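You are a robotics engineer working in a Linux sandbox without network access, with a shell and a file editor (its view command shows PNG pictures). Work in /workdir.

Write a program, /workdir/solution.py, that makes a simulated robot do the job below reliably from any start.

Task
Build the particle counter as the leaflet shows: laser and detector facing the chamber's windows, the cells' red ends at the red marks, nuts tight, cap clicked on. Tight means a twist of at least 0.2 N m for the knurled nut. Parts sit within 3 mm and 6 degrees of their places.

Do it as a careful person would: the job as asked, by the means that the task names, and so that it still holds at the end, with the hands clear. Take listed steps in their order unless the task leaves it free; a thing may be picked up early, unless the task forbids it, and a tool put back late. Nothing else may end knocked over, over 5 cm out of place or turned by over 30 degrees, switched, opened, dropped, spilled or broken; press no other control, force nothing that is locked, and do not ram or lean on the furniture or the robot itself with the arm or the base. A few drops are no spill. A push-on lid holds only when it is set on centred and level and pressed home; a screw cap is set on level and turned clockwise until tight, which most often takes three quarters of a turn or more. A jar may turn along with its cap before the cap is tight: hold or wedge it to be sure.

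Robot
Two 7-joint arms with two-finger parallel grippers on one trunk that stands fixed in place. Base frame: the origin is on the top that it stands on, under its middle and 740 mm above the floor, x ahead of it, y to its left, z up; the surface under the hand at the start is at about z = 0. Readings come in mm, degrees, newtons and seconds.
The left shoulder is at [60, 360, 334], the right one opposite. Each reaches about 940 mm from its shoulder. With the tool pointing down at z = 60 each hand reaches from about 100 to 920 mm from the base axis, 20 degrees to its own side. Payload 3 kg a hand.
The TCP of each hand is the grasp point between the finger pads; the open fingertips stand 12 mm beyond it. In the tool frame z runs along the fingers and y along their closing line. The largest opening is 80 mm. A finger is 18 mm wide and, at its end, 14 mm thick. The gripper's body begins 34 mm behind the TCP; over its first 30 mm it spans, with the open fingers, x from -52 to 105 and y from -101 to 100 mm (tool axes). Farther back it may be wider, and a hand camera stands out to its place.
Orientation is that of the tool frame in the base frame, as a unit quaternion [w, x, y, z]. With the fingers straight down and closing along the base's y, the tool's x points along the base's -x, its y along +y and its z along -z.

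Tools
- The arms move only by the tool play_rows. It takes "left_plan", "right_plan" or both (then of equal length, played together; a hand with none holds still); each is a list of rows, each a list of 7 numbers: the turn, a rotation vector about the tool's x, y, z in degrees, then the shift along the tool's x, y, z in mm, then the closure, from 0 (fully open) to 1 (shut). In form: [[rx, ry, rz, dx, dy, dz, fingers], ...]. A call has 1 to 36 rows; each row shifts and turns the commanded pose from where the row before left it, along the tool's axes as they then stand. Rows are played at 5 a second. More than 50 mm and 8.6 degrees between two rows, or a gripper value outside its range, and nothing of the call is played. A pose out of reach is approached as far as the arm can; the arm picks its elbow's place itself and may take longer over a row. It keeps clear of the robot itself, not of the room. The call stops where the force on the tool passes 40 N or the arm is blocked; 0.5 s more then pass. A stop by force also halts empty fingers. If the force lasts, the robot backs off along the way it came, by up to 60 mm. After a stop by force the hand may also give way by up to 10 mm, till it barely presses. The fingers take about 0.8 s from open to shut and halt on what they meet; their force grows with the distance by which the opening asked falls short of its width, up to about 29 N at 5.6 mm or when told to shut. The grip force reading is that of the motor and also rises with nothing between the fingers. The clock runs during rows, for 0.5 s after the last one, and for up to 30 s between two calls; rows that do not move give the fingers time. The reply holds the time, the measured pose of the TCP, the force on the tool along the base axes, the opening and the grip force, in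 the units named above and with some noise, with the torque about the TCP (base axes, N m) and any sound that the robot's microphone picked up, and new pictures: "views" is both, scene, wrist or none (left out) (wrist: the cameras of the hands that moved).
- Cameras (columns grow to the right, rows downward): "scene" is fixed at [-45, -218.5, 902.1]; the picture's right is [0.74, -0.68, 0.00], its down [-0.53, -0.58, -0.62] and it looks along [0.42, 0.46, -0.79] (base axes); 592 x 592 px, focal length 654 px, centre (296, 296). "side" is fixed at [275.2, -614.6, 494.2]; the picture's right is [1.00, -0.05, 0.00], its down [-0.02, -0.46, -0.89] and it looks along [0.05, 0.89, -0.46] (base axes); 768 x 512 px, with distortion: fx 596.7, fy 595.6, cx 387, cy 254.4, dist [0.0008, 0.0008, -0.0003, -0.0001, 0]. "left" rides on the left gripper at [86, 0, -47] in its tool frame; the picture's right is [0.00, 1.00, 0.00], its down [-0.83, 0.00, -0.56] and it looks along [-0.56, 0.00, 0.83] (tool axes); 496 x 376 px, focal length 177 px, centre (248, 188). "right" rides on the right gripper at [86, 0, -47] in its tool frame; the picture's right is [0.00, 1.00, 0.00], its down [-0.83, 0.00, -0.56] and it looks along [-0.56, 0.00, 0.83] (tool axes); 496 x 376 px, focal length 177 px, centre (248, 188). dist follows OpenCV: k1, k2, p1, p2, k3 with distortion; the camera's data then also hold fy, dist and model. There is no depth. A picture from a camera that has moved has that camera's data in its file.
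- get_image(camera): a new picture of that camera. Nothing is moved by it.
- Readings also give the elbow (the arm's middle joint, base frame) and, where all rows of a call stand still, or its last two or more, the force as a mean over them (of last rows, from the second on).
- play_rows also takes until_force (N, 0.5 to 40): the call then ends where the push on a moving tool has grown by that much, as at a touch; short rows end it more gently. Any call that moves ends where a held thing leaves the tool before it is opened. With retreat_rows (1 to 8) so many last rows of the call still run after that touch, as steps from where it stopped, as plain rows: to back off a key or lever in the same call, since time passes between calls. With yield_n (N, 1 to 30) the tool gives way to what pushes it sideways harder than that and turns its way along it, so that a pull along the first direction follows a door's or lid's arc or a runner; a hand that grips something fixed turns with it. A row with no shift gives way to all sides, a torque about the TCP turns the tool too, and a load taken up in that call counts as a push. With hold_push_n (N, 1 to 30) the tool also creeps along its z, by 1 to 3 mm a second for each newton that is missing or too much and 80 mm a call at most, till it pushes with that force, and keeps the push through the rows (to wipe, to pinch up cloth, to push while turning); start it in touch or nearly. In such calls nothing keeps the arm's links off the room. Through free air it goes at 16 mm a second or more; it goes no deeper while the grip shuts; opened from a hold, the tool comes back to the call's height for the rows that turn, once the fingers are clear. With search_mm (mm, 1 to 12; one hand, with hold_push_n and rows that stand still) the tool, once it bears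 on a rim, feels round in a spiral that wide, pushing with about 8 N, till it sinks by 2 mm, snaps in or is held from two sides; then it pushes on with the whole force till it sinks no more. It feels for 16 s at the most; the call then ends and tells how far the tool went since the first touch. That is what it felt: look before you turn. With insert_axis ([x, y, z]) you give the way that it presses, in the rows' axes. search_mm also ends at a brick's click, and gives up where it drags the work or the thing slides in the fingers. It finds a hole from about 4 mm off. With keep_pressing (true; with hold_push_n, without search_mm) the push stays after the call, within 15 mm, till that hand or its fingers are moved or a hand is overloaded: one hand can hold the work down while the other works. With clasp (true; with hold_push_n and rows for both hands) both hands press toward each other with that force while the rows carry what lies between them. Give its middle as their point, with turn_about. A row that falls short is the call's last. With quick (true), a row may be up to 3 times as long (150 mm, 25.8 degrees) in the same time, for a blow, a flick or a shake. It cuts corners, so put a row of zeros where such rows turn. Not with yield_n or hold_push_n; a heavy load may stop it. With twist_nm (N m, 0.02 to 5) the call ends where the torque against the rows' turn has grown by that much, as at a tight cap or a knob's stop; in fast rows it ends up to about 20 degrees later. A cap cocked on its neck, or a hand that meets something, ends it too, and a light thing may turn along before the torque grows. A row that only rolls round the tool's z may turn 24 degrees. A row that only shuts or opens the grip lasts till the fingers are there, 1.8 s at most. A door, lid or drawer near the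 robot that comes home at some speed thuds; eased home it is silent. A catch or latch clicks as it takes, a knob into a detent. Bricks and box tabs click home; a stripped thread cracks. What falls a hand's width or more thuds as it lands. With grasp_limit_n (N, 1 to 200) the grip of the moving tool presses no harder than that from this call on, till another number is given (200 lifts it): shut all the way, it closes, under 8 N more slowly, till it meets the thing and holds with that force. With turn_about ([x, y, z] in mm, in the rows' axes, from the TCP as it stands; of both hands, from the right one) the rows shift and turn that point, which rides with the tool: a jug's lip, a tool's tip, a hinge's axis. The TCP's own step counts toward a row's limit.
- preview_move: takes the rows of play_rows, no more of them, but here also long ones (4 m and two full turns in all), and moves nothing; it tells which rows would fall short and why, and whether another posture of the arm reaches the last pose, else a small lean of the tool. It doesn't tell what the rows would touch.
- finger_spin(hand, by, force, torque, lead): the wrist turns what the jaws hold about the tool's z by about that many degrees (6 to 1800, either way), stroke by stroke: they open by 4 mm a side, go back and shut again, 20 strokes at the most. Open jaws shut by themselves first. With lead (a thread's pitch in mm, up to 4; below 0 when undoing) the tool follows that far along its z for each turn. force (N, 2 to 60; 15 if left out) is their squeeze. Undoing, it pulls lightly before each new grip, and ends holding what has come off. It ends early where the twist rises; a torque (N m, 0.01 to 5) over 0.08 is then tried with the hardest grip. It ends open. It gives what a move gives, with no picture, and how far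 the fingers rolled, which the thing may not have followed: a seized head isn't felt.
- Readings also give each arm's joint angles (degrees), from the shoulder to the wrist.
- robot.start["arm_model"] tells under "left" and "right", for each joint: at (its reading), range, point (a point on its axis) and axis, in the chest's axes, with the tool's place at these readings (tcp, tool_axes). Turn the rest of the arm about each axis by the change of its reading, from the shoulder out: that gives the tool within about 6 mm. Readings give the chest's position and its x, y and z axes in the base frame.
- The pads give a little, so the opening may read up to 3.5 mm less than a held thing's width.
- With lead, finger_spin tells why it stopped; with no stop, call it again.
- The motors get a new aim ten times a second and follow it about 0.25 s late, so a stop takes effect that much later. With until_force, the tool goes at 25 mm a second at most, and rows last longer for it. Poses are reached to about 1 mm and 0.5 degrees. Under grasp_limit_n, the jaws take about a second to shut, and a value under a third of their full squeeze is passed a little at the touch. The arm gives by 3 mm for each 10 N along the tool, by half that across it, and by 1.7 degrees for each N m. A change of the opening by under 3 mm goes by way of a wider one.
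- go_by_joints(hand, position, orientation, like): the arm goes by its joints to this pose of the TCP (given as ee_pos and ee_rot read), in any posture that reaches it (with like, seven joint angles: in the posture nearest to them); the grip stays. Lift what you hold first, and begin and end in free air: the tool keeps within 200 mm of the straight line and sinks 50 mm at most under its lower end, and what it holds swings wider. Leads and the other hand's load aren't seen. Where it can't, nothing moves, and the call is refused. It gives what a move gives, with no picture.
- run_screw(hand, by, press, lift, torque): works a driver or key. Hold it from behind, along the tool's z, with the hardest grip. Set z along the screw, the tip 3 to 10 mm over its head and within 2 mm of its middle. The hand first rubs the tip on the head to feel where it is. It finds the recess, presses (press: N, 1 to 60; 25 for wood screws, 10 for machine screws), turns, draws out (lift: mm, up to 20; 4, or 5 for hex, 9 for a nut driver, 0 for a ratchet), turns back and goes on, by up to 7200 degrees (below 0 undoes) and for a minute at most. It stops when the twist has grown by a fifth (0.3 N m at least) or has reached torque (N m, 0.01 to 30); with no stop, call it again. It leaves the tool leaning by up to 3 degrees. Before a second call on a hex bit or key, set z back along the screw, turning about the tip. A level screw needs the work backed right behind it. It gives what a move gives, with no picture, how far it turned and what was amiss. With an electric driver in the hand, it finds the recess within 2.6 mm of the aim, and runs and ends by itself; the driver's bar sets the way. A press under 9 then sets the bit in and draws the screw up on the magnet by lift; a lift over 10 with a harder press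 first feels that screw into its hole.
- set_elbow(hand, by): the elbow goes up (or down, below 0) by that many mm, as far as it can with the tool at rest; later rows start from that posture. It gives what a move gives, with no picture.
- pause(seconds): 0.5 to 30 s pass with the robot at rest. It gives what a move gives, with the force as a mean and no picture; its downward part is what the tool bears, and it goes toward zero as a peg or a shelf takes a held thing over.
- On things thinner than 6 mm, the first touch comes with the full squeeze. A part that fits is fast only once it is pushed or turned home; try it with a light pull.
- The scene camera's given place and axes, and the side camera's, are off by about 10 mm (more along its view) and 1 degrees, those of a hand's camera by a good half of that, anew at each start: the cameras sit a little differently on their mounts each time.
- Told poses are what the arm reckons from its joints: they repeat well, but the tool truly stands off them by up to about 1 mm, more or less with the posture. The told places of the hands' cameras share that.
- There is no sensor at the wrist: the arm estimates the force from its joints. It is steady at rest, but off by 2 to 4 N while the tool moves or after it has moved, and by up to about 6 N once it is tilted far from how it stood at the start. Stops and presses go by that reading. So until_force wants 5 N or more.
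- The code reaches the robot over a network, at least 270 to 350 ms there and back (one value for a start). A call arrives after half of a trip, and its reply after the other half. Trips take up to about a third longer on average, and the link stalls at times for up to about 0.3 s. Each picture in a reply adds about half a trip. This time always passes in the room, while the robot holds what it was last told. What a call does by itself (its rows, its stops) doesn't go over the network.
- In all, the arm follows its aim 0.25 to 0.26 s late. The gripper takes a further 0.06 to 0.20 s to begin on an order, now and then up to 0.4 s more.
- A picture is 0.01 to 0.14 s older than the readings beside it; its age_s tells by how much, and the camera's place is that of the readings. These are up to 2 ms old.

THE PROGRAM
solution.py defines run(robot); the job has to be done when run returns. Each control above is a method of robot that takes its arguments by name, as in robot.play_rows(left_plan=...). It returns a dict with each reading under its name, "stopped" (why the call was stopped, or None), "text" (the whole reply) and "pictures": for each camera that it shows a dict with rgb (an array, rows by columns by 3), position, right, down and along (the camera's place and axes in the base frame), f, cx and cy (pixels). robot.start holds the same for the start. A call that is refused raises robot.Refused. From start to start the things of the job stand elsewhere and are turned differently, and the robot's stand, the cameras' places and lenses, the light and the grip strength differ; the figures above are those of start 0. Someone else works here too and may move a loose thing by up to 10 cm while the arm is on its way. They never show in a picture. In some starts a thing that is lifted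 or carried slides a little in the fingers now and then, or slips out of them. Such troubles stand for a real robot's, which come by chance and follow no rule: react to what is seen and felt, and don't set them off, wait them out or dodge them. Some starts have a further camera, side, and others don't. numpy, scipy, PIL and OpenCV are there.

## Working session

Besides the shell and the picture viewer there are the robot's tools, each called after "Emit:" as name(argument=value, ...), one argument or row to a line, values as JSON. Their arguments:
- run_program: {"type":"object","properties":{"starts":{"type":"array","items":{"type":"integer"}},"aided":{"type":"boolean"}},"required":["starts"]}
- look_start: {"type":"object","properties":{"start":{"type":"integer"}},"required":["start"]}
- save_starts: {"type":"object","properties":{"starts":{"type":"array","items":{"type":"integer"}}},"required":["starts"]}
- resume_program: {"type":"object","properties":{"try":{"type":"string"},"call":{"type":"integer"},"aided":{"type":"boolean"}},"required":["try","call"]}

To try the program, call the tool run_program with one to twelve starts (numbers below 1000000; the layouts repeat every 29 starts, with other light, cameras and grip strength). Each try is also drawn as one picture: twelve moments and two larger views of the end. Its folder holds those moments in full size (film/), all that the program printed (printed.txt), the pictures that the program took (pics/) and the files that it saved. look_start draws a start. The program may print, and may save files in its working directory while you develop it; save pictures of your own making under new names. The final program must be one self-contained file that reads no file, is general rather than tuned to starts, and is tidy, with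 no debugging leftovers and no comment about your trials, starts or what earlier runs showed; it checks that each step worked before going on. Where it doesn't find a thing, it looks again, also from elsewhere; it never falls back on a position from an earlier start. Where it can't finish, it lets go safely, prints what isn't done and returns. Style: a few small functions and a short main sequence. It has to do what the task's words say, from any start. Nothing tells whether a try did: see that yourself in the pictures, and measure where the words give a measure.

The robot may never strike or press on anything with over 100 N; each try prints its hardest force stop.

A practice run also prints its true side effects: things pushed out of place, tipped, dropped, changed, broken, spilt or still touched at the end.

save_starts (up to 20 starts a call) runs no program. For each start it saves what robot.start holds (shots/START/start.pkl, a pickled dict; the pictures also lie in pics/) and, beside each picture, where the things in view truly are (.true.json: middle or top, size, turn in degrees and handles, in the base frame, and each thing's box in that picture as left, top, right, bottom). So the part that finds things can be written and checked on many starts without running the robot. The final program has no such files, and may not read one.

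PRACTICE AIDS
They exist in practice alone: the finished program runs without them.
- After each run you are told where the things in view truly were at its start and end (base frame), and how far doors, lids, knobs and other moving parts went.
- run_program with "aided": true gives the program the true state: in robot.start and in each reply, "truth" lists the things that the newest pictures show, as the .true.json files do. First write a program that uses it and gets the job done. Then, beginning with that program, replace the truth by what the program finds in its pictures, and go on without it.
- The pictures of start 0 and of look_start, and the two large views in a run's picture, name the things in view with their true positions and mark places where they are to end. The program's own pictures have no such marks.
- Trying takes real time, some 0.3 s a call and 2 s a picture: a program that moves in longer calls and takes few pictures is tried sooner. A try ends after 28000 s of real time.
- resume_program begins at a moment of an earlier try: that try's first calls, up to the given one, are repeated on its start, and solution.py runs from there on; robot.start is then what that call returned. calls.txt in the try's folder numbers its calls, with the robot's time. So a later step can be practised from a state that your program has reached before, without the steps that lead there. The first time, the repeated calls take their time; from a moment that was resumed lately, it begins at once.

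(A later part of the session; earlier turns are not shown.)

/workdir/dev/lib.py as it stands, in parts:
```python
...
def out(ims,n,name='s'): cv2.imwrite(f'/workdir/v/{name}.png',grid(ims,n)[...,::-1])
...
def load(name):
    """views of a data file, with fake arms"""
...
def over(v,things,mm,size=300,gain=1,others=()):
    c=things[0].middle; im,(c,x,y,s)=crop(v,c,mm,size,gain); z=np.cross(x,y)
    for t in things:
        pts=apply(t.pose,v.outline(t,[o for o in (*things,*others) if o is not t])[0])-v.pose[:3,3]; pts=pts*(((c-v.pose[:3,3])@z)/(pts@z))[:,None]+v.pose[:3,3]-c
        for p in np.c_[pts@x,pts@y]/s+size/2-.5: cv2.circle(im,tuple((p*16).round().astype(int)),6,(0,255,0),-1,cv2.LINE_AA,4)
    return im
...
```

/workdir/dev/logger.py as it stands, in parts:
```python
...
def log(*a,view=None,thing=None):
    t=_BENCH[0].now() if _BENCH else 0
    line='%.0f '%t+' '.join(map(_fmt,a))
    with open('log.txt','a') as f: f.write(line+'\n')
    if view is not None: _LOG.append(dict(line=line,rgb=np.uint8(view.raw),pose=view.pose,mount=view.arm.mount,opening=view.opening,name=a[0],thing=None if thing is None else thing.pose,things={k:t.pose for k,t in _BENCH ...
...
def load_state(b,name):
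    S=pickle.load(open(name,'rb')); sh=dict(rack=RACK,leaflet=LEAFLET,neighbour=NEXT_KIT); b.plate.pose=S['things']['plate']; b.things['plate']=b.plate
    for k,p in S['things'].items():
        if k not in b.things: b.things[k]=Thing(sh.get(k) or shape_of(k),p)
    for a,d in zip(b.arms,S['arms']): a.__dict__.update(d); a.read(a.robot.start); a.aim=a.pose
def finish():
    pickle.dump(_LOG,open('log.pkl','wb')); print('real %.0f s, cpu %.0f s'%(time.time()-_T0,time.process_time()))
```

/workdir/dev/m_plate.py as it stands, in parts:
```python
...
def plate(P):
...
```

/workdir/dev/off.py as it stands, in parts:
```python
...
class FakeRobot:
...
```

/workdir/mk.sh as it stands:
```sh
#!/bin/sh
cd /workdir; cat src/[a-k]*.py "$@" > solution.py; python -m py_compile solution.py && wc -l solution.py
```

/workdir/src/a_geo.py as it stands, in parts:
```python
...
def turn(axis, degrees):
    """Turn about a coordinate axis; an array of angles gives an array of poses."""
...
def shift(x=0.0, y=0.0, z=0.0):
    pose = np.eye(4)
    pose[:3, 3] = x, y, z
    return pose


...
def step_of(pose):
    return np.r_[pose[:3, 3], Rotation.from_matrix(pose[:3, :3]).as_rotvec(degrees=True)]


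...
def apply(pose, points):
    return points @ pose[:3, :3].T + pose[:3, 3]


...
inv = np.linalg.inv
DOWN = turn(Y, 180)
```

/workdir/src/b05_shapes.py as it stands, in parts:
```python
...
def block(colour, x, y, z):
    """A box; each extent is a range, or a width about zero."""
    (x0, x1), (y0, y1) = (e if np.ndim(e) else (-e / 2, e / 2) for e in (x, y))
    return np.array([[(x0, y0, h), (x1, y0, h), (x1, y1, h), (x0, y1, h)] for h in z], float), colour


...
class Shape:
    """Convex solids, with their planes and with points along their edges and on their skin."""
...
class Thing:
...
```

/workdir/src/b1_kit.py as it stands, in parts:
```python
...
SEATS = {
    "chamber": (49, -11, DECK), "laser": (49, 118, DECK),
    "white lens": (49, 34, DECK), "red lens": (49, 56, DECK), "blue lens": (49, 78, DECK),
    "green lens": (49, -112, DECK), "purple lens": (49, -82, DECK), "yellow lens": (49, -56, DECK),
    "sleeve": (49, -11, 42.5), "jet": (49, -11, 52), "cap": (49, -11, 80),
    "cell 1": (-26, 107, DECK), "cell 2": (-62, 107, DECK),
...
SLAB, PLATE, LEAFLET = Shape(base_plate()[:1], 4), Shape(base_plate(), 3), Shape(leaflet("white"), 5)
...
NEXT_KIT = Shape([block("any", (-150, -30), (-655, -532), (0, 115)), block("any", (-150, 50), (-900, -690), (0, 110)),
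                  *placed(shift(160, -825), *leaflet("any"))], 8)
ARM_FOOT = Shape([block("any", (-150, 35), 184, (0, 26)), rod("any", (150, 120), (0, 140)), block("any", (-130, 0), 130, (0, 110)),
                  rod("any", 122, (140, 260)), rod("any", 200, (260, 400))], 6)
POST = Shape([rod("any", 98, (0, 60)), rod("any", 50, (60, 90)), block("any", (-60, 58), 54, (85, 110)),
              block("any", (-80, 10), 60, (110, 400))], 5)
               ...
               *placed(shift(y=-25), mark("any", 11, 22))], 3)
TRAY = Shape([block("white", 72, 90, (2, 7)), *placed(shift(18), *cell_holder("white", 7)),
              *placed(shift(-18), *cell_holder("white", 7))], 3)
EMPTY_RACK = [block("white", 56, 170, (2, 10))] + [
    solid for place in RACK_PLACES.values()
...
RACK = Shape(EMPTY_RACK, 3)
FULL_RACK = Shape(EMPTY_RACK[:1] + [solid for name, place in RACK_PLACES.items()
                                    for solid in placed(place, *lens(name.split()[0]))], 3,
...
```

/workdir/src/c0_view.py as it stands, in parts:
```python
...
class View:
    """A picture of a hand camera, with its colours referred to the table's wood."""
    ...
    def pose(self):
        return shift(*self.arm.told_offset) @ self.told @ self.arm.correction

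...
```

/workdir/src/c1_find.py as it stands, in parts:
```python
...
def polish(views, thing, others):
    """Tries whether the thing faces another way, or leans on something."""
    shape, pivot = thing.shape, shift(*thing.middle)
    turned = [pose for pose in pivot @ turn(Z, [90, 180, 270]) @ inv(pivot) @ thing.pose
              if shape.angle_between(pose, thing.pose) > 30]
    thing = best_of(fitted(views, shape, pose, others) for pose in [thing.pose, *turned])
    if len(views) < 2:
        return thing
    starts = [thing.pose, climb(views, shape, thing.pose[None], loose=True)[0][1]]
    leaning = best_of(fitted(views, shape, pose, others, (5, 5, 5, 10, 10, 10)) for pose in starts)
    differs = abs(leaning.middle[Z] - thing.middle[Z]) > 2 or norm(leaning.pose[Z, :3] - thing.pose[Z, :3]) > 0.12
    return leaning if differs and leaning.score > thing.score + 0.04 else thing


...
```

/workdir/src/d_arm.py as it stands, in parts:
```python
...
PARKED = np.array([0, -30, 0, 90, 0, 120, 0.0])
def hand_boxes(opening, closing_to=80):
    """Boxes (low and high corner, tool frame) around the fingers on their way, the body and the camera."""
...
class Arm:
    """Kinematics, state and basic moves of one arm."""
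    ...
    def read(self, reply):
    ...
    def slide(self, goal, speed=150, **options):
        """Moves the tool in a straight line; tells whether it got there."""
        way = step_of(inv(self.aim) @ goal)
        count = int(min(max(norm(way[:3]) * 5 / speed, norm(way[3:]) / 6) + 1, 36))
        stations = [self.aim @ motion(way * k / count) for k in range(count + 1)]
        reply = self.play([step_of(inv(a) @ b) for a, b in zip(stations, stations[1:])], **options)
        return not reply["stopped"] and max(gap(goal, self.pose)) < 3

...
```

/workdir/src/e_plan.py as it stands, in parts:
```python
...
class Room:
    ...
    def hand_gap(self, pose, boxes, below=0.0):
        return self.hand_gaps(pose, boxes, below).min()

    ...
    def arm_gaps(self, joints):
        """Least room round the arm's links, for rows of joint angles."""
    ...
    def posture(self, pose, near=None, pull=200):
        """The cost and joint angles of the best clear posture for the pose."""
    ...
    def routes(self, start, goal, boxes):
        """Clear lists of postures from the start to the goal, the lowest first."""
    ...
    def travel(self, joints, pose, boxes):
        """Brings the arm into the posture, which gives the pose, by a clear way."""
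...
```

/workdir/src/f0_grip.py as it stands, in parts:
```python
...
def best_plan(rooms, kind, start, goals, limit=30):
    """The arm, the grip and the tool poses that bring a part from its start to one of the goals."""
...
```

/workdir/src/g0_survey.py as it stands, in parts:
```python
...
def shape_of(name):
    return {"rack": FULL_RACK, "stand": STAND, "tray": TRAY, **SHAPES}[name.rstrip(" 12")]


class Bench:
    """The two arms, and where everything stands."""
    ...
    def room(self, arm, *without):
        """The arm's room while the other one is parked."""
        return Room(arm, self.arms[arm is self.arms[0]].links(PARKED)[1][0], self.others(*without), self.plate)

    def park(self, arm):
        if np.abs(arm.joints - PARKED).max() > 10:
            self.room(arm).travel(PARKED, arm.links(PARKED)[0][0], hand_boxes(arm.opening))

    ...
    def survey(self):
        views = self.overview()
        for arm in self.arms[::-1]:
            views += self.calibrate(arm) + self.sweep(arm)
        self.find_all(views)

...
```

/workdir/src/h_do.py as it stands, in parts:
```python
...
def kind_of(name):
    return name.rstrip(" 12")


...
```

```bash
cd /workdir; cat runs/013_start9/log.txt; ls runs/013_start9
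```

```text
122 surveyed
167 chamber TROUBLE the right arm finds no way
172 laser seen 0.55 [-0.5 -1.1 -0.0 -0.0 0.0 0.6]
176 laser right down None [0.2 0.2 0.1 0.1 -0.1 0.1]
178 laser shut 0.00 [0.3 0.2 -0.2 -0.2 0.1 -0.0] [0.4 1.2 0.2]
184 laser in hand 0.32 [-0.3 -0.0 -0.1 -0.0 -1.1 0.0]
184 laser seat [0.3 -0.3 0.6 0.0 -0.1 -0.1]
189 laser put stopped in row 10 (right hand): the force on the tool change [0.6 0.6 9.4] [-1.1 1.8 1.2]
193 laser seen 0.32 [-0.4 -0.2 0.0 -0.0 0.0 0.6]
198 white lens seen 0.37 [0.3 2.4 0.0 -0.0 0.0 -0.7]
202 white lens right down None [-0.6 -0.1 -0.5 -0.1 0.1 -0.4]
204 white lens shut -0.50 [-0.6 -0.0 -0.6 -0.1 0.1 -0.4] [-1.1 -0.5 0.1]
209 white lens in hand 0.56 [-0.7 0.0 -0.4 0.0 1.3 0.0]
209 white lens seat [-0.2 -0.3 -0.0 0.0 0.1 -0.1]
214 white lens put stopped in row 12 (right hand): the force on the tool change [0.5 2.2 -2.3] [-1.0 3.3 -0.2]
218 white lens seen 0.42 [0.0 0.3 0.0 -0.0 0.0 0.0]
223 red lens seen 0.50 [-0.0 2.4 0.0 0.0 0.0 -0.7]
227 red lens right down None [0.1 -0.7 -0.0 0.2 -0.3 0.1]
229 red lens shut -0.50 [0.1 -0.7 -0.2 0.2 -0.3 0.1] [-1.0 0.4 -0.8]
236 red lens in hand 0.57 [-0.6 0.1 -0.7 -0.0 0.6 -0.0]
236 red lens seat [-0.1 -0.3 0.2 0.0 0.1 -0.1]
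241 red lens put stopped in row 12 (right hand): the force on the tool change [0.0 2.3 -2.5] [-1.5 1.2 0.0]
246 red lens seen 0.50 [-0.7 0.1 -0.0 0.0 0.0 -1.1]
251 blue lens seen 0.60 [0.1 3.3 0.0 -0.0 0.0 -2.5]
254 blue lens seen 0.61 [0.2 -0.2 0.0 0.0 -0.0 0.6]
258 blue lens right down None [0.3 -0.2 -0.4 -0.4 -0.0 -0.2]
260 blue lens shut -0.50 [0.2 -0.1 -0.5 -0.4 -0.0 -0.2] [-1.4 0.1 -0.5]
267 blue lens in hand 0.61 [-1.1 -0.0 -0.9 -0.0 1.8 0.0]
267 blue lens seat [-0.3 -0.0 0.6 0.0 0.1 -0.1]
271 blue lens put stopped in row 10 (right hand): the force on the tool change [-0.1 -0.6 10.2] [-1.8 0.8 1.0]
275 blue lens seen 0.25 [-3.0 -1.2 0.0 0.0 0.0 -87.7]
280 green lens seen 0.52 [0.2 2.2 0.0 -0.0 0.0 -0.7]
284 green lens right down None [-0.5 0.3 0.9 0.0 0.2 0.3]
286 green lens shut -0.50 [-0.5 0.2 0.7 0.1 0.1 0.3] [-0.9 0.6 1.1]
293 green lens in hand 0.56 [-0.9 0.1 -0.3 0.0 2.0 -0.0]
293 green lens seat [-0.2 -0.1 -0.3 -0.0 0.1 0.0]
298 green lens put stopped in row 10 (right hand): the force on the tool change [0.6 1.8 8.3] [-2.2 3.1 1.3]
302 green lens seen 0.51 [-0.6 0.5 -0.0 0.0 0.0 0.5]
307 purple lens seen 0.49 [-0.2 2.5 0.0 -0.0 0.0 -1.3]
311 purple lens right down None [0.4 -0.4 0.1 -0.1 -0.1 -0.1]
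313 purple lens shut -0.50 [0.3 -0.3 -0.1 -0.1 0.4 -0.2] [-0.8 1.1 0.0]
318 purple lens in hand 0.60 [-0.7 0.1 -0.5 -0.0 2.2 -0.0]
318 purple lens seat [-0.2 -0.1 0.2 -0.0 0.1 -0.0]
323 purple lens put stopped in row 9 (right hand): the force on the tool changed [0.4 -0.2 10.4] [-1.0 1.1 0.4]
327 purple lens seen 0.25 [-0.2 -3.0 0.0 0.0 0.0 -86.9]
333 yellow lens seen 0.58 [0.1 3.3 0.0 -0.0 0.0 -0.8]
335 yellow lens seen 0.63 [0.1 -0.4 0.0 -0.0 0.0 -0.6]
340 yellow lens right down None [0.3 0.8 0.7 0.5 0.0 0.2]
342 yellow lens shut -0.50 [0.3 0.5 0.5 0.3 0.0 0.2] [-1.0 0.9 0.3]
346 yellow lens TROUBLE the right arm was stopped on its way
352 sleeve seen 0.38 [0.3 0.2 0.0 0.0 -0.0 0.1]
356 sleeve right down None [-0.7 0.5 -0.4 0.0 0.0 0.1]
358 sleeve shut -1.20 [-0.5 0.6 -0.3 0.0 0.0 -0.0] [-0.9 1.0 -0.2]
364 sleeve in hand 0.38 [-0.4 0.1 -0.5 -0.0 -1.3 -0.0]
364 sleeve seat [-0.3 0.3 0.0 0.1 -0.0 -0.1]
369 sleeve put None [-0.1 0.1 -4.3] [-1.0 1.0 0.1]
373 sleeve seen 0.02 [-2.0 0.2 -0.0 0.0 0.0 0.2]
373 jet TROUBLE no grip for the jet
388 cap seen 0.67 [0.1 -0.6 -0.0 -0.0 -0.0 -0.1]
392 cap left down None [-0.6 0.1 -0.7 0.1 -0.1 -0.2]
393 cap shut -0.80 [-0.5 0.0 -0.6 0.1 -0.1 0.3] [0.4 -0.6 1.6]
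400 cap in hand 0.52 [0.1 0.0 -0.4 0.0 -1.1 0.0]
400 cap seat [0.0 -0.0 -0.2 -0.1 0.0 -0.1]
404 cap put None [0.1 0.1 -4.9] [0.2 -0.4 0.6]
408 cap seen -0.15 [-2.1 1.3 -0.0 -0.0 -0.0 -0.2]
408 cell 1 TROUBLE no grip for the cell 1
428 cell 2 TROUBLE the left arm finds no way
443 spacer 1 seen 0.45 [0.1 0.0 -0.0 -0.0 0.0 -0.5]
447 spacer 1 right down None [-0.1 0.5 -0.1 -0.0 0.1 0.2]
448 spacer 1 shut -0.80 [-0.1 0.5 -0.1 -0.0 0.1 0.2] [-1.5 0.6 1.0]
456 spacer 1 in hand 0.30 [-0.5 0.0 -0.2 0.0 0.3 0.0]
456 spacer 1 seat [-0.3 0.4 0.1 0.1 0.0 -0.0]
461 spacer 1 put stopped in row 12 (right hand): the force on the tool change [0.8 0.1 -0.0] [-1.1 0.9 1.1]
465 spacer 1 seen 0.45 [1.0 0.5 -0.0 0.0 -0.0 -0.1]
472 spacer 2 seen 0.44 [-0.3 0.4 0.0 -0.5 -0.4 -0.4]
476 spacer 2 right down None [0.2 -0.1 -0.5 -0.0 0.0 0.2]
477 spacer 2 shut -1.50 [0.3 -0.1 -0.6 -0.0 0.1 -0.3] [-2.0 -0.5 0.9]
482 spacer 2 in hand 0.44 [-1.0 0.0 -0.0 -0.0 1.1 0.0]
482 spacer 2 seat [-0.2 0.5 0.4 0.0 0.1 -0.0]
487 spacer 2 put stopped in row 9 (right hand): the force on the tool changed [0.8 -0.2 10.7] [-0.1 0.3 0.2]
491 spacer 2 seen 0.41 [0.9 0.1 -0.0 0.0 -0.0 -0.3]
501 capsule seen 0.64 [-0.1 -0.0 -0.0 0.0 0.0 0.3]
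505 capsule left down None [0.0 0.2 -0.5 0.1 0.1 -0.2]
506 capsule shut -1.10 [-0.0 0.1 -0.4 0.1 0.1 -0.2] [-0.1 -0.9 0.9]
512 capsule in hand 0.59 [-0.4 0.0 -0.2 0.0 -0.6 0.0]
512 capsule seat [-0.0 -0.2 -0.2 -0.1 -0.0 -0.1]
517 capsule put stopped in row 12 (left hand): the force on the tool changed [0.4 0.1 0.8] [-1.4 -0.2 4.2]
522 capsule seen 0.22 [0.4 0.2 -0.0 -0.0 -0.0 0.1]
531 pump seen 0.63 [0.6 0.3 -0.0 -0.0 -0.0 0.2]
535 pump left down None [0.2 0.2 0.4 -0.0 0.1 -0.1]
537 pump shut -0.50 [0.2 0.3 0.5 -0.0 0.1 0.2] [1.8 -0.4 0.0]
547 pump in hand 0.54 [-0.8 0.0 0.2 -0.1 0.6 0.0]
547 pump seat [0.1 0.2 0.3 -0.0 0.1 -0.1]
552 pump put stopped in row 12 (left hand): the force on the tool changed [-0.5 -0.7 -0.2] [-1.0 0.7 1.2]
556 pump seen 0.50 [-0.3 0.8 -0.0 -0.0 -0.0 -0.6]
563 board seen 0.63 [-0.1 0.4 -0.0 -0.0 -0.0 0.0]
567 board left down None [0.4 0.4 0.6 -0.3 0.0 0.1]
569 board shut -0.70 [0.3 0.5 0.5 -0.2 0.3 -0.1] [0.6 0.1 0.9]
575 board in hand 0.57 [-1.2 0.0 -0.0 0.2 0.7 -0.0]
575 board seat [-0.2 -0.1 -0.1 0.2 0.1 -0.2]
580 board put stopped in row 12 (left hand): the force on the tool changed [0.8 -0.1 0.1] [0.7 -0.6 2.4]
584 board seen 0.55 [0.3 -0.2 -0.0 0.0 -0.0 -0.4]
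bluelens.pkl
board.pkl
calls.txt
cap.pkl
capsule.pkl
film
film.png
greenlens.pkl
laser.pkl
log.pkl
log.txt
pics
printed.txt
pump.pkl
purplelens.pkl
redlens.pkl
sleeve.pkl
solution.py
spacer1.pkl
spacer2.pkl
survey.pkl
whitelens.pkl
```

View /workdir/runs/013_start9/film.png

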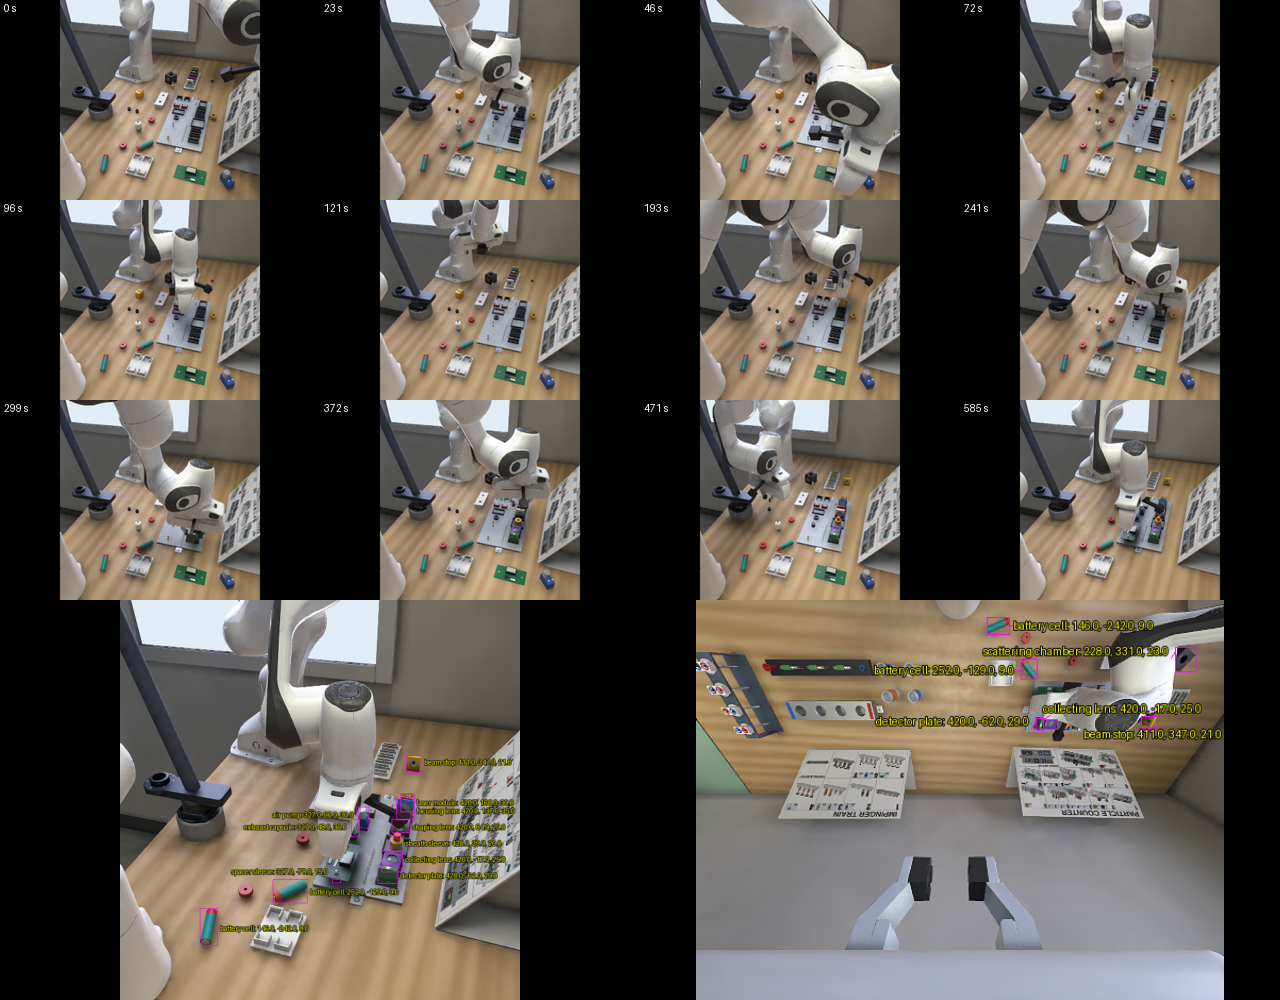

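```bash
cd /workdir; cat >> dev/off.py <<'E'
class LogArm:
    told_offset=np.zeros(3); correction=np.eye(4); pose=None
def logged(run):
    o=[]
    for e in pickle.load(open(f'/workdir/runs/{run}/log.pkl','rb')):
        a=LogArm(); a.mount=e['mount']; a.opening=e['opening']; P=e['pose']
        v=View(a,dict(rgb=e['rgb'],f=176.6,cx=248,cy=188,position=P[:3,3],right=P[:3,0],down=P[:3,1],along=P[:3,2])); v.raw=e['rgb']; v.name=' '.join(e['line'].split('[')[0].split())
        sh=dict(rack=RACK,leaflet=LEAFLET,neighbour=NEXT_KIT,plate=PLATE,post=POST,left=ARM_FOOT,right=ARM_FOOT)
        v.things={k:Thing(sh.get(k) or shape_of(k),p) for k,p in e['things'].items()}; v.part=e['name']
        v.thing=None if e['thing'] is None else Thing(v.things[e['name']].shape,e['thing']); v.others=[t for k,t in v.things.items() if k!=e['name']]; o.append(v)
    return o
def show(V,n=5,size=300,mm=None,gain=1.2): out([over(v,[v.thing],mm or v.thing.shape.radius*2.2+25,size,gain,v.others) for v in V],n)
E
cat > dev/t11.py <<'E'
exec(open('/workdir/dev/off.py').read())
L=logged('013_start9'); V=[v for v in L if v.part in('laser','white lens','red lens','blue lens')][:12]; show(V,4,330)
for v in V: print(v.name,v.thing.middle,v.things[v.part].middle,v.pose[:3,3])
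E
rm v/s.png; python dev/t11.py; grep -n "" runs/013_start9/calls.txt | sed -n '60,100p' | cut -d' ' -f2- | tr '\n' ';' | cut -c1-1200
```

```text
172 laser seen 0.55 [117.39 155.09  18.  ] [118.08 156.06  18.  ] [207.55 128.47 136.22]
184 laser in hand 0.32 [417.72 165.05  75.89] [117.39 155.09  18.  ] [511.97 158.68 144.23]
193 laser seen 0.32 [418.72 164.49  26.  ] [419.07 164.67  26.  ] [512.3  157.48 145.58]
198 white lens seen 0.37 [334.44 298.15  29.  ] [334.12 295.72  29.  ] [325.93 202.77 150.88]
209 white lens in hand 0.56 [419.    84.78  79.43] [334.44 298.15  29.  ] [413.08  -8.34 151.58]
218 white lens seen 0.42 [419.21  85.04  29.  ] [419.2   84.77  29.  ] [412.65 -10.47 151.18]
223 red lens seen 0.50 [335.35 352.13  29.  ] [335.34 349.71  29.  ] [326.75 256.99 150.93]
236 red lens in hand 0.57 [418.84 107.56  79.27] [335.35 352.13  29.  ] [412.64  13.76 150.67]
246 red lens seen 0.50 [418.44 106.85  29.  ] [419.17 106.77  29.  ] [413.4   11.87 151.42]
251 blue lens seen 0.60 [336.75 406.98  29.  ] [336.56 403.7   29.  ] [327.78 298.31 129.19]
254 blue lens seen 0.61 [336.93 406.76  29.  ] [336.75 406.98  29.  ] [323.51 302.62 129.48]
267 blue lens in hand 0.61 [418.88 129.55  79.96] [336.93 406.76  29.  ] [412.68  23.43 129.46]
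158.3 s go_by_joints;160.5 s go_by_joints;163.2 s go_by_joints;165.1 s go_by_joints;167.0 s go_by_joints;170.4 s go_by_joints;171.9 s play_rows;174.4 s play_rows;175.9 s play_rows;177.9 s play_rows;179.8 s play_rows;182.6 s go_by_joints;184.5 s play_rows;186.0 s play_rows;188.8 s play_rows;190.3 s play_rows;191.8 s play_rows;192.8 s play_rows;196.8 s go_by_joints;198.1 s play_rows;200.6 s play_rows;202.1 s play_rows;203.5 s play_rows;205.5 s play_rows;207.7 s go_by_joints;208.8 s play_rows;210.3 s play_rows;213.9 s play_rows;215.7 s play_rows;217.3 s play_rows;218.4 s play_rows;221.6 s go_by_joints;223.2 s play_rows;225.7 s play_rows;227.3 s play_rows;229.3 s play_rows;231.2 s play_rows;232.5 s go_by_joints;235.0 s go_by_joints;236.1 s play_rows;237.6 s play_rows;
```

View /workdir/v/s.png

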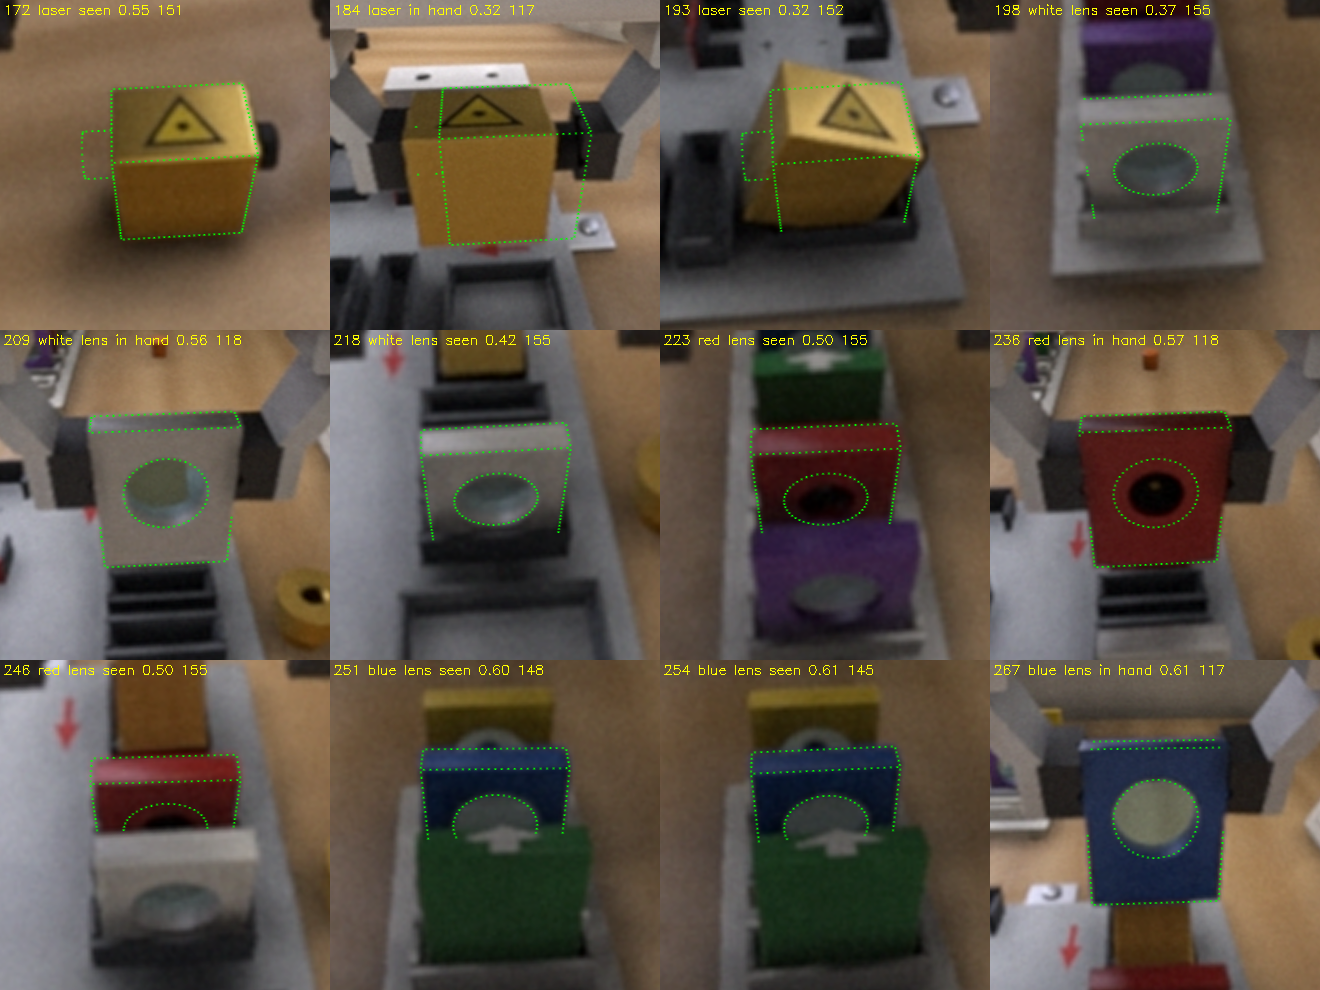

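```bash
cd /workdir; python - <<'E'
s=open('src/b1_kit.py').read()
s=s.replace('''TRAY = Shape([block("white", 72, 90, (2, 7)),''','''TRAY = Shape([block("white", 72, 90, (2, 7)), block("white", 50, 70, (0, 2)),''').replace('''EMPTY_RACK = [block("white", 56, 170, (2, 10))] + [''','''EMPTY_RACK = [block("white", 56, 170, (2, 10)), block("white", 40, 150, (0, 2))] + [''').replace("EMPTY_RACK[:1]","EMPTY_RACK[:2]")
open('src/b1_kit.py','w').write(s)
s=open('src/c1_find.py').read()
s=s.replace("    shape, pivot = thing.shape, shift(*thing.middle)\n","    shape, pivot = thing.shape, shift(*apply(thing.pose, thing.shape.middle * (0, 0, 1)))\n")
open('src/c1_find.py','w').write(s)
s=open('dev/logger.py').read()
s+='''
_sw=Arm.swing
def _swing(self,joints,pose):
    try: _sw(self,joints,pose)
    except self.robot.Refused as e: log('refused',self.side,self.joints.round(),joints.round(),pose[:3,3],str(e)[:60],str(e)[60:120],str(e)[120:180]); raise
Arm.swing=_swing
'''
open('dev/logger.py','w').write(s)
E
sed -n '56,68p' runs/013_start9/calls.txt; cat >> dev/off.py <<'E'
def state(run,name,start):
    st=pickle.load(open(f'/workdir/shots/{start%29}/start.pkl','rb')); b=Bench(FakeRobot(st)); S=pickle.load(open(f'/workdir/runs/{run}/{name}.pkl','rb'))
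    sh=dict(rack=RACK,leaflet=LEAFLET,neighbour=NEXT_KIT); b.plate.pose=S['things']['plate']; b.things['plate']=b.plate
    for k,p in S['things'].items():
        if k not in b.things: b.things[k]=Thing(sh.get(k) or shape_of(k),p)
    for a in b.arms: a.joints=PARKED
    return b
def plan_for(b,name): return best_plan([b.room(a,name) for a in b.arms],kind_of(name),b.things[name].pose,[b.plate.pose@shift(*SEATS[name])])
E
cat > dev/t11.py <<'E'
exec(open('/workdir/dev/off.py').read())
for st,name in [('survey','chamber'),('sleeve','jet'),('cap','cell 1'),('cap','cell 2')]:
    b=state('013_start9',st,9); print(name,step_of(b.things[name].pose))
    p=plan_for(b,name)
    if p: print(p.arm.side,p.cost,p.start.joints,p.start.pose[:3,:],b.room(p.arm).arm_gaps(p.start.joints[None]), len(list(b.room(p.arm).routes(PARKED,p.start.joints,hand_boxes(80)))))
E
python dev/t11.py
```

```text
56 118.7 s play_rows
57 120.6 s go_by_joints
58 121.7 s play_rows
59 155.1 s go_by_joints
60 158.3 s go_by_joints
61 160.5 s go_by_joints
62 163.2 s go_by_joints
63 165.1 s go_by_joints
64 167.0 s go_by_joints
65 170.4 s go_by_joints
66 171.9 s play_rows
67 174.4 s play_rows
68 175.9 s play_rows
chamber [226.93 331.9    0.    -0.    -0.   153.9 ]
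right 0.9825328163915497 [ 57.27  49.44  23.68  85.74 -23.55  49.8  -65.  ] [[  0.9   -0.44   0.   229.62]
 [ -0.44  -0.9    0.   330.58]
 [  0.    -0.    -1.    38.  ]] [5.72] 5
jet [253.77 269.85  40.1  179.81   8.32   0.  ]
cell 1 [ 252.2  -127.84   -0.1     0.     -0.    -41.4 ]
cell 2 [ 146.35 -242.78   -0.1    -0.     -0.   -161.68]
left 6.097707892261543 [  74.65   31.66    5.13  122.86  -23.02   11.55 -151.  ] [[   0.3    -0.95    0.08  146.35]
 [  -0.92   -0.31   -0.25 -242.78]
 [   0.26    0.     -0.97   19.4 ]] [20.07] 0
```

```bash
cd /workdir; cat > dev/main2.py <<'E'
def run(robot):
    b=Bench(robot); load_state(b,'/workdir/runs/013_start9/survey.pkl'); L,R=b.arms
    b.park(L)
    def probe(arm,x,y,z,yaw):
        P=shift(x,y,z)@turn(Z,yaw)@DOWN; room=b.room(arm); c,j=room.posture(P,arm.joints)
        if j is None: return 'none'
        g='%.0f/%.0f'%(room.hand_gap(P,hand_boxes(80)),room.arm_gaps(j[None])[0])
        try: room.travel(j,P,hand_boxes(80)); return 'ok'+g
        except Trouble as e: return 'NO'+g
    for x in (300,270,250,230,210): print(x,probe(R,x,331,110,154))
    T=shift(170,331,110)@turn(Z,154)@DOWN
    print(R.pose[:3,3],robot.preview_move(right_plan=[[0,0,0,*map(float,step_of(inv(R.pose)@T)[:3]/10),0]]*10)['text'][:700])
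    R.slide(T,40,until_force=8); print(R.pose[:3,3],R.reply['text'][:300])
    finish()
E
./mk.sh dev/logger.py dev/main2.py
```

```text
1323 solution.py
```

Emit:
resume_program(
  try="013_start9",
  call=58,
)

```text
start 9: the program crashed; ended at 122 s after 0 calls; force stops 0; side effects: none; picture: runs/014_start9/film.png
truly, at the start (base frame, mm): focusing lens middle [338.0, 403.0, 31.0], turned -91.0 degrees; aperture plate middle [336.0, 349.0, 31.0], turned -91.0 degrees; shaping lens middle [335.0, 295.0, 31.0], turned -91.0 degrees; beam stop middle [338.0, 430.0, 31.0], turned -91.0 degrees; collecting lens middle [336.0, 322.0, 31.0], turned -91.0 degrees; detector plate middle [337.0, 376.0, 31.0], turned -91.0 degrees; laser module middle [121.0, 163.0, 18.0], turned 77.0 degrees; scattering chamber middle [228.0, 331.0, 23.0], turned -116.0 degrees; sheath sleeve middle [474.0, 95.0, 12.0], turned -27.0 degrees; sample jet middle [255.0, 269.0, 20.0], turned -166.0 degrees; exhaust capsule middle [199.0, -57.0, 28.0], turned -146.0 degrees; air pump middle [551.0, -196.0, 22.0], turned 37.0 degrees; battery cell middle [146.0, -242.0, 9.0], turned 109.0 degrees; battery cell middle [252.0, -129.0, 9.0], turned -131.0 degrees; spacer sleeve middle [150.0, 50.0, 7.0], turned -29.0 degrees; spacer sleeve middle [109.0, 55.0, 7.0], turned -40.0 degrees
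truly, at the end (base frame, mm): focusing lens middle [338.0, 403.0, 31.0], turned -91.0 degrees; aperture plate middle [336.0, 349.0, 31.0], turned -91.0 degrees; shaping lens middle [335.0, 295.0, 31.0], turned -91.0 degrees; beam stop middle [338.0, 430.0, 31.0], turned -91.0 degrees; collecting lens middle [336.0, 322.0, 31.0], turned -91.0 degrees; detector plate middle [337.0, 376.0, 31.0], turned -91.0 degrees; laser module middle [121.0, 163.0, 18.0], turned 77.0 degrees; scattering chamber middle [228.0, 331.0, 23.0], turned -116.0 degrees; sheath sleeve middle [474.0, 95.0, 12.0], turned -27.0 degrees; sample jet middle [255.0, 269.0, 20.0], turned -166.0 degrees; exhaust capsule middle [199.0, -57.0, 28.0], turned -146.0 degrees; air pump middle [551.0, -196.0, 22.0], turned 37.0 degrees; battery cell middle [146.0, -242.0, 9.0], turned 109.0 degrees; battery cell middle [252.0, -129.0, 9.0], turned -131.0 degrees; spacer sleeve middle [150.0, 50.0, 7.0], turned -29.0 degrees; spacer sleeve middle [109.0, 55.0, 7.0], turned -40.0 degrees
Traceback (most recent call last):
  File "solution.py", line 1311, in run
    b=Bench(robot); load_state(b,'/workdir/runs/013_start9/survey.pkl'); L,R=b.arms
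  File "solution.py", line 1293, in _binit
    def _binit(self,robot): _bi(self,robot); _BENCH[:]=[self]
                            ~~~^^^^^^^^^^^^
  File "solution.py", line 1115, in __init__
    self.arms = [Arm(robot, side) for side in ("left", "right")]
                 ~~~^^^^^^^^^^^^^
  File "solution.py", line 747, in __init__
    self.told_mount = inv(self.pose) @ camera_pose(robot.start["pictures"][side])
                                                   ~~~~~~~~~~~~~~~~~~~~~~~^^^^^^
KeyError: 'right'
```

```bash
cd /workdir; cat >> dev/logger.py <<'E'
def resumed(robot,path):
    robot.start['pictures']={h:robot.get_image(camera=h)['pictures'][h] for h in('left','right')}
    b=Bench(robot); load_state(b,'/workdir/runs/'+path+'.pkl'); return b
E
sed -i "s#b=Bench(robot); load_state(b,'/workdir/runs/013_start9/survey.pkl')#b=resumed(robot,'013_start9/survey')#" dev/main2.py; ./mk.sh dev/logger.py dev/main2.py
```

```text
1326 solution.py
```

Emit:
resume_program(
  try="013_start9",
  call=58,
)

```text
start 9: the program ran to its end; ended at 164 s after 43 calls; force stops 0; side effects: none; picture: runs/015_start9/film.png
truly, at the start (base frame, mm): focusing lens middle [338.0, 403.0, 31.0], turned -91.0 degrees; aperture plate middle [336.0, 349.0, 31.0], turned -91.0 degrees; shaping lens middle [335.0, 295.0, 31.0], turned -91.0 degrees; beam stop middle [338.0, 430.0, 31.0], turned -91.0 degrees; collecting lens middle [336.0, 322.0, 31.0], turned -91.0 degrees; detector plate middle [337.0, 376.0, 31.0], turned -91.0 degrees; laser module middle [121.0, 163.0, 18.0], turned 77.0 degrees; scattering chamber middle [228.0, 331.0, 23.0], turned -116.0 degrees; sheath sleeve middle [474.0, 95.0, 12.0], turned -27.0 degrees; sample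 jet middle [255.0, 269.0, 20.0], turned -166.0 degrees; exhaust capsule middle [199.0, -57.0, 28.0], turned -146.0 degrees; air pump middle [551.0, -196.0, 22.0], turned 37.0 degrees; battery cell middle [146.0, -242.0, 9.0], turned 109.0 degrees; battery cell middle [252.0, -129.0, 9.0], turned -131.0 degrees; spacer sleeve middle [150.0, 50.0, 7.0], turned -29.0 degrees; spacer sleeve middle [109.0, 55.0, 7.0], turned -40.0 degrees
truly, at the end (base frame, mm): focusing lens middle [338.0, 403.0, 31.0], turned -91.0 degrees; aperture plate middle [336.0, 349.0, 31.0], turned -91.0 degrees; shaping lens middle [335.0, 295.0, 31.0], turned -91.0 degrees; beam stop middle [338.0, 430.0, 31.0], turned -91.0 degrees; collecting lens middle [336.0, 322.0, 31.0], turned -91.0 degrees; detector plate middle [337.0, 376.0, 31.0], turned -91.0 degrees; laser module middle [121.0, 163.0, 18.0], turned 77.0 degrees; scattering chamber middle [228.0, 331.0, 23.0], turned -116.0 degrees; sheath sleeve middle [474.0, 95.0, 12.0], turned -27.0 degrees; sample jet middle [255.0, 269.0, 20.0], turned -166.0 degrees; exhaust capsule middle [199.0, -57.0, 28.0], turned -146.0 degrees; air pump middle [551.0, -196.0, 22.0], turned 37.0 degrees; battery cell middle [146.0, -242.0, 9.0], turned 109.0 degrees; battery cell middle [252.0, -129.0, 9.0], turned -131.0 degrees; spacer sleeve middle [150.0, 50.0, 7.0], turned -29.0 degrees; spacer sleeve middle [109.0, 55.0, 7.0], turned -40.0 degrees
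300 ok18/50
270 ok18/22
250 NO18/11
230 NO18/6
210 NO14/-11
[250.3        345.4        328.90938846] right hand would fall short: row 6, 7, 8, 9, 10 (row 6: the arm would meet the other arm; short by 10.0 mm and 0.0 degrees; no clear posture reaches the last pose from here)
[202.         337.         196.00938846] t: 164.1
left_ee_pos: [353.3, 359.5, 705.0]
left_ee_rot: [0.0, -0.002, 1.0, 0.0]
left_wrist_force: [-0.4, -0.7, 0.5]
left_torque: [0.0, 0.03, -0.22]
left_grip_width: 80.0
left_grip_force: 0.1
left_joint angles: [0.2, -29.9, -0.1, 90.0, 0.0, 120.0, 0.4]
left_elbow: [-26.2, 360.1, 649.1]
right_ee_pos:
real 17 s, cpu 1 s
```

```bash
cd /workdir; cut -c1-330 runs/015_start9/log.txt | awk 'NR<=3 || NR%6==0'; python - <<'E'
import pickle
s=pickle.load(open('/workdir/shots/9/start.pkl','rb')); print(s['arm_model']['left']['range'])
E
```

```text
131 refused right [64.0 46.0 11.0 83.0 -10.0 51.0 -76.0] [64.0 46.0 13.0 85.0 -12.0 51.0 -73.0] [250.0 331.0 110.0] it found no way there; nothing moved  
132 refused right [64.0 42.0 12.0 83.0 -10.0 56.0 -76.0] [64.0 46.0 13.0 85.0 -12.0 51.0 -73.0] [250.0 331.0 110.0] it found no way there; nothing moved  
132 refused right [64.0 42.0 12.0 83.0 -10.0 56.0 -76.0] [64.0 46.0 13.0 85.0 -12.0 51.0 -73.0] [250.0 331.0 110.0] it found no way there; nothing moved  
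136 refused right [63.0 36.0 14.0 78.0 -9.0 67.0 -77.0] [64.0 46.0 13.0 85.0 -12.0 51.0 -73.0] [250.0 331.0 110.0] it found no way there; nothing moved  
143 refused right [61.0 38.0 18.0 76.0 -13.0 68.0 -73.0] [56.0 47.0 26.0 86.0 -24.0 52.0 -65.0] [230.0 331.0 110.0] it found no way there; nothing moved  
150 refused right [62.0 41.0 19.0 76.0 -16.0 66.0 -70.0] [60.0 46.0 22.0 88.0 -20.0 51.0 -65.0] [210.0 331.0 110.0] it found no way there; nothing moved  
155 refused right [66.0 37.0 15.0 67.0 -11.0 78.0 -73.0] [60.0 46.0 22.0 88.0 -20.0 51.0 -65.0] [210.0 331.0 110.0] it found no way there; nothing moved  
[[-164.0, 164.0], [-99.0, 99.0], [-164.0, 164.0], [6.0, 174.0], [-164.0, 164.0], [-33.0, 179.0], [-209.0, 119.0]]
```

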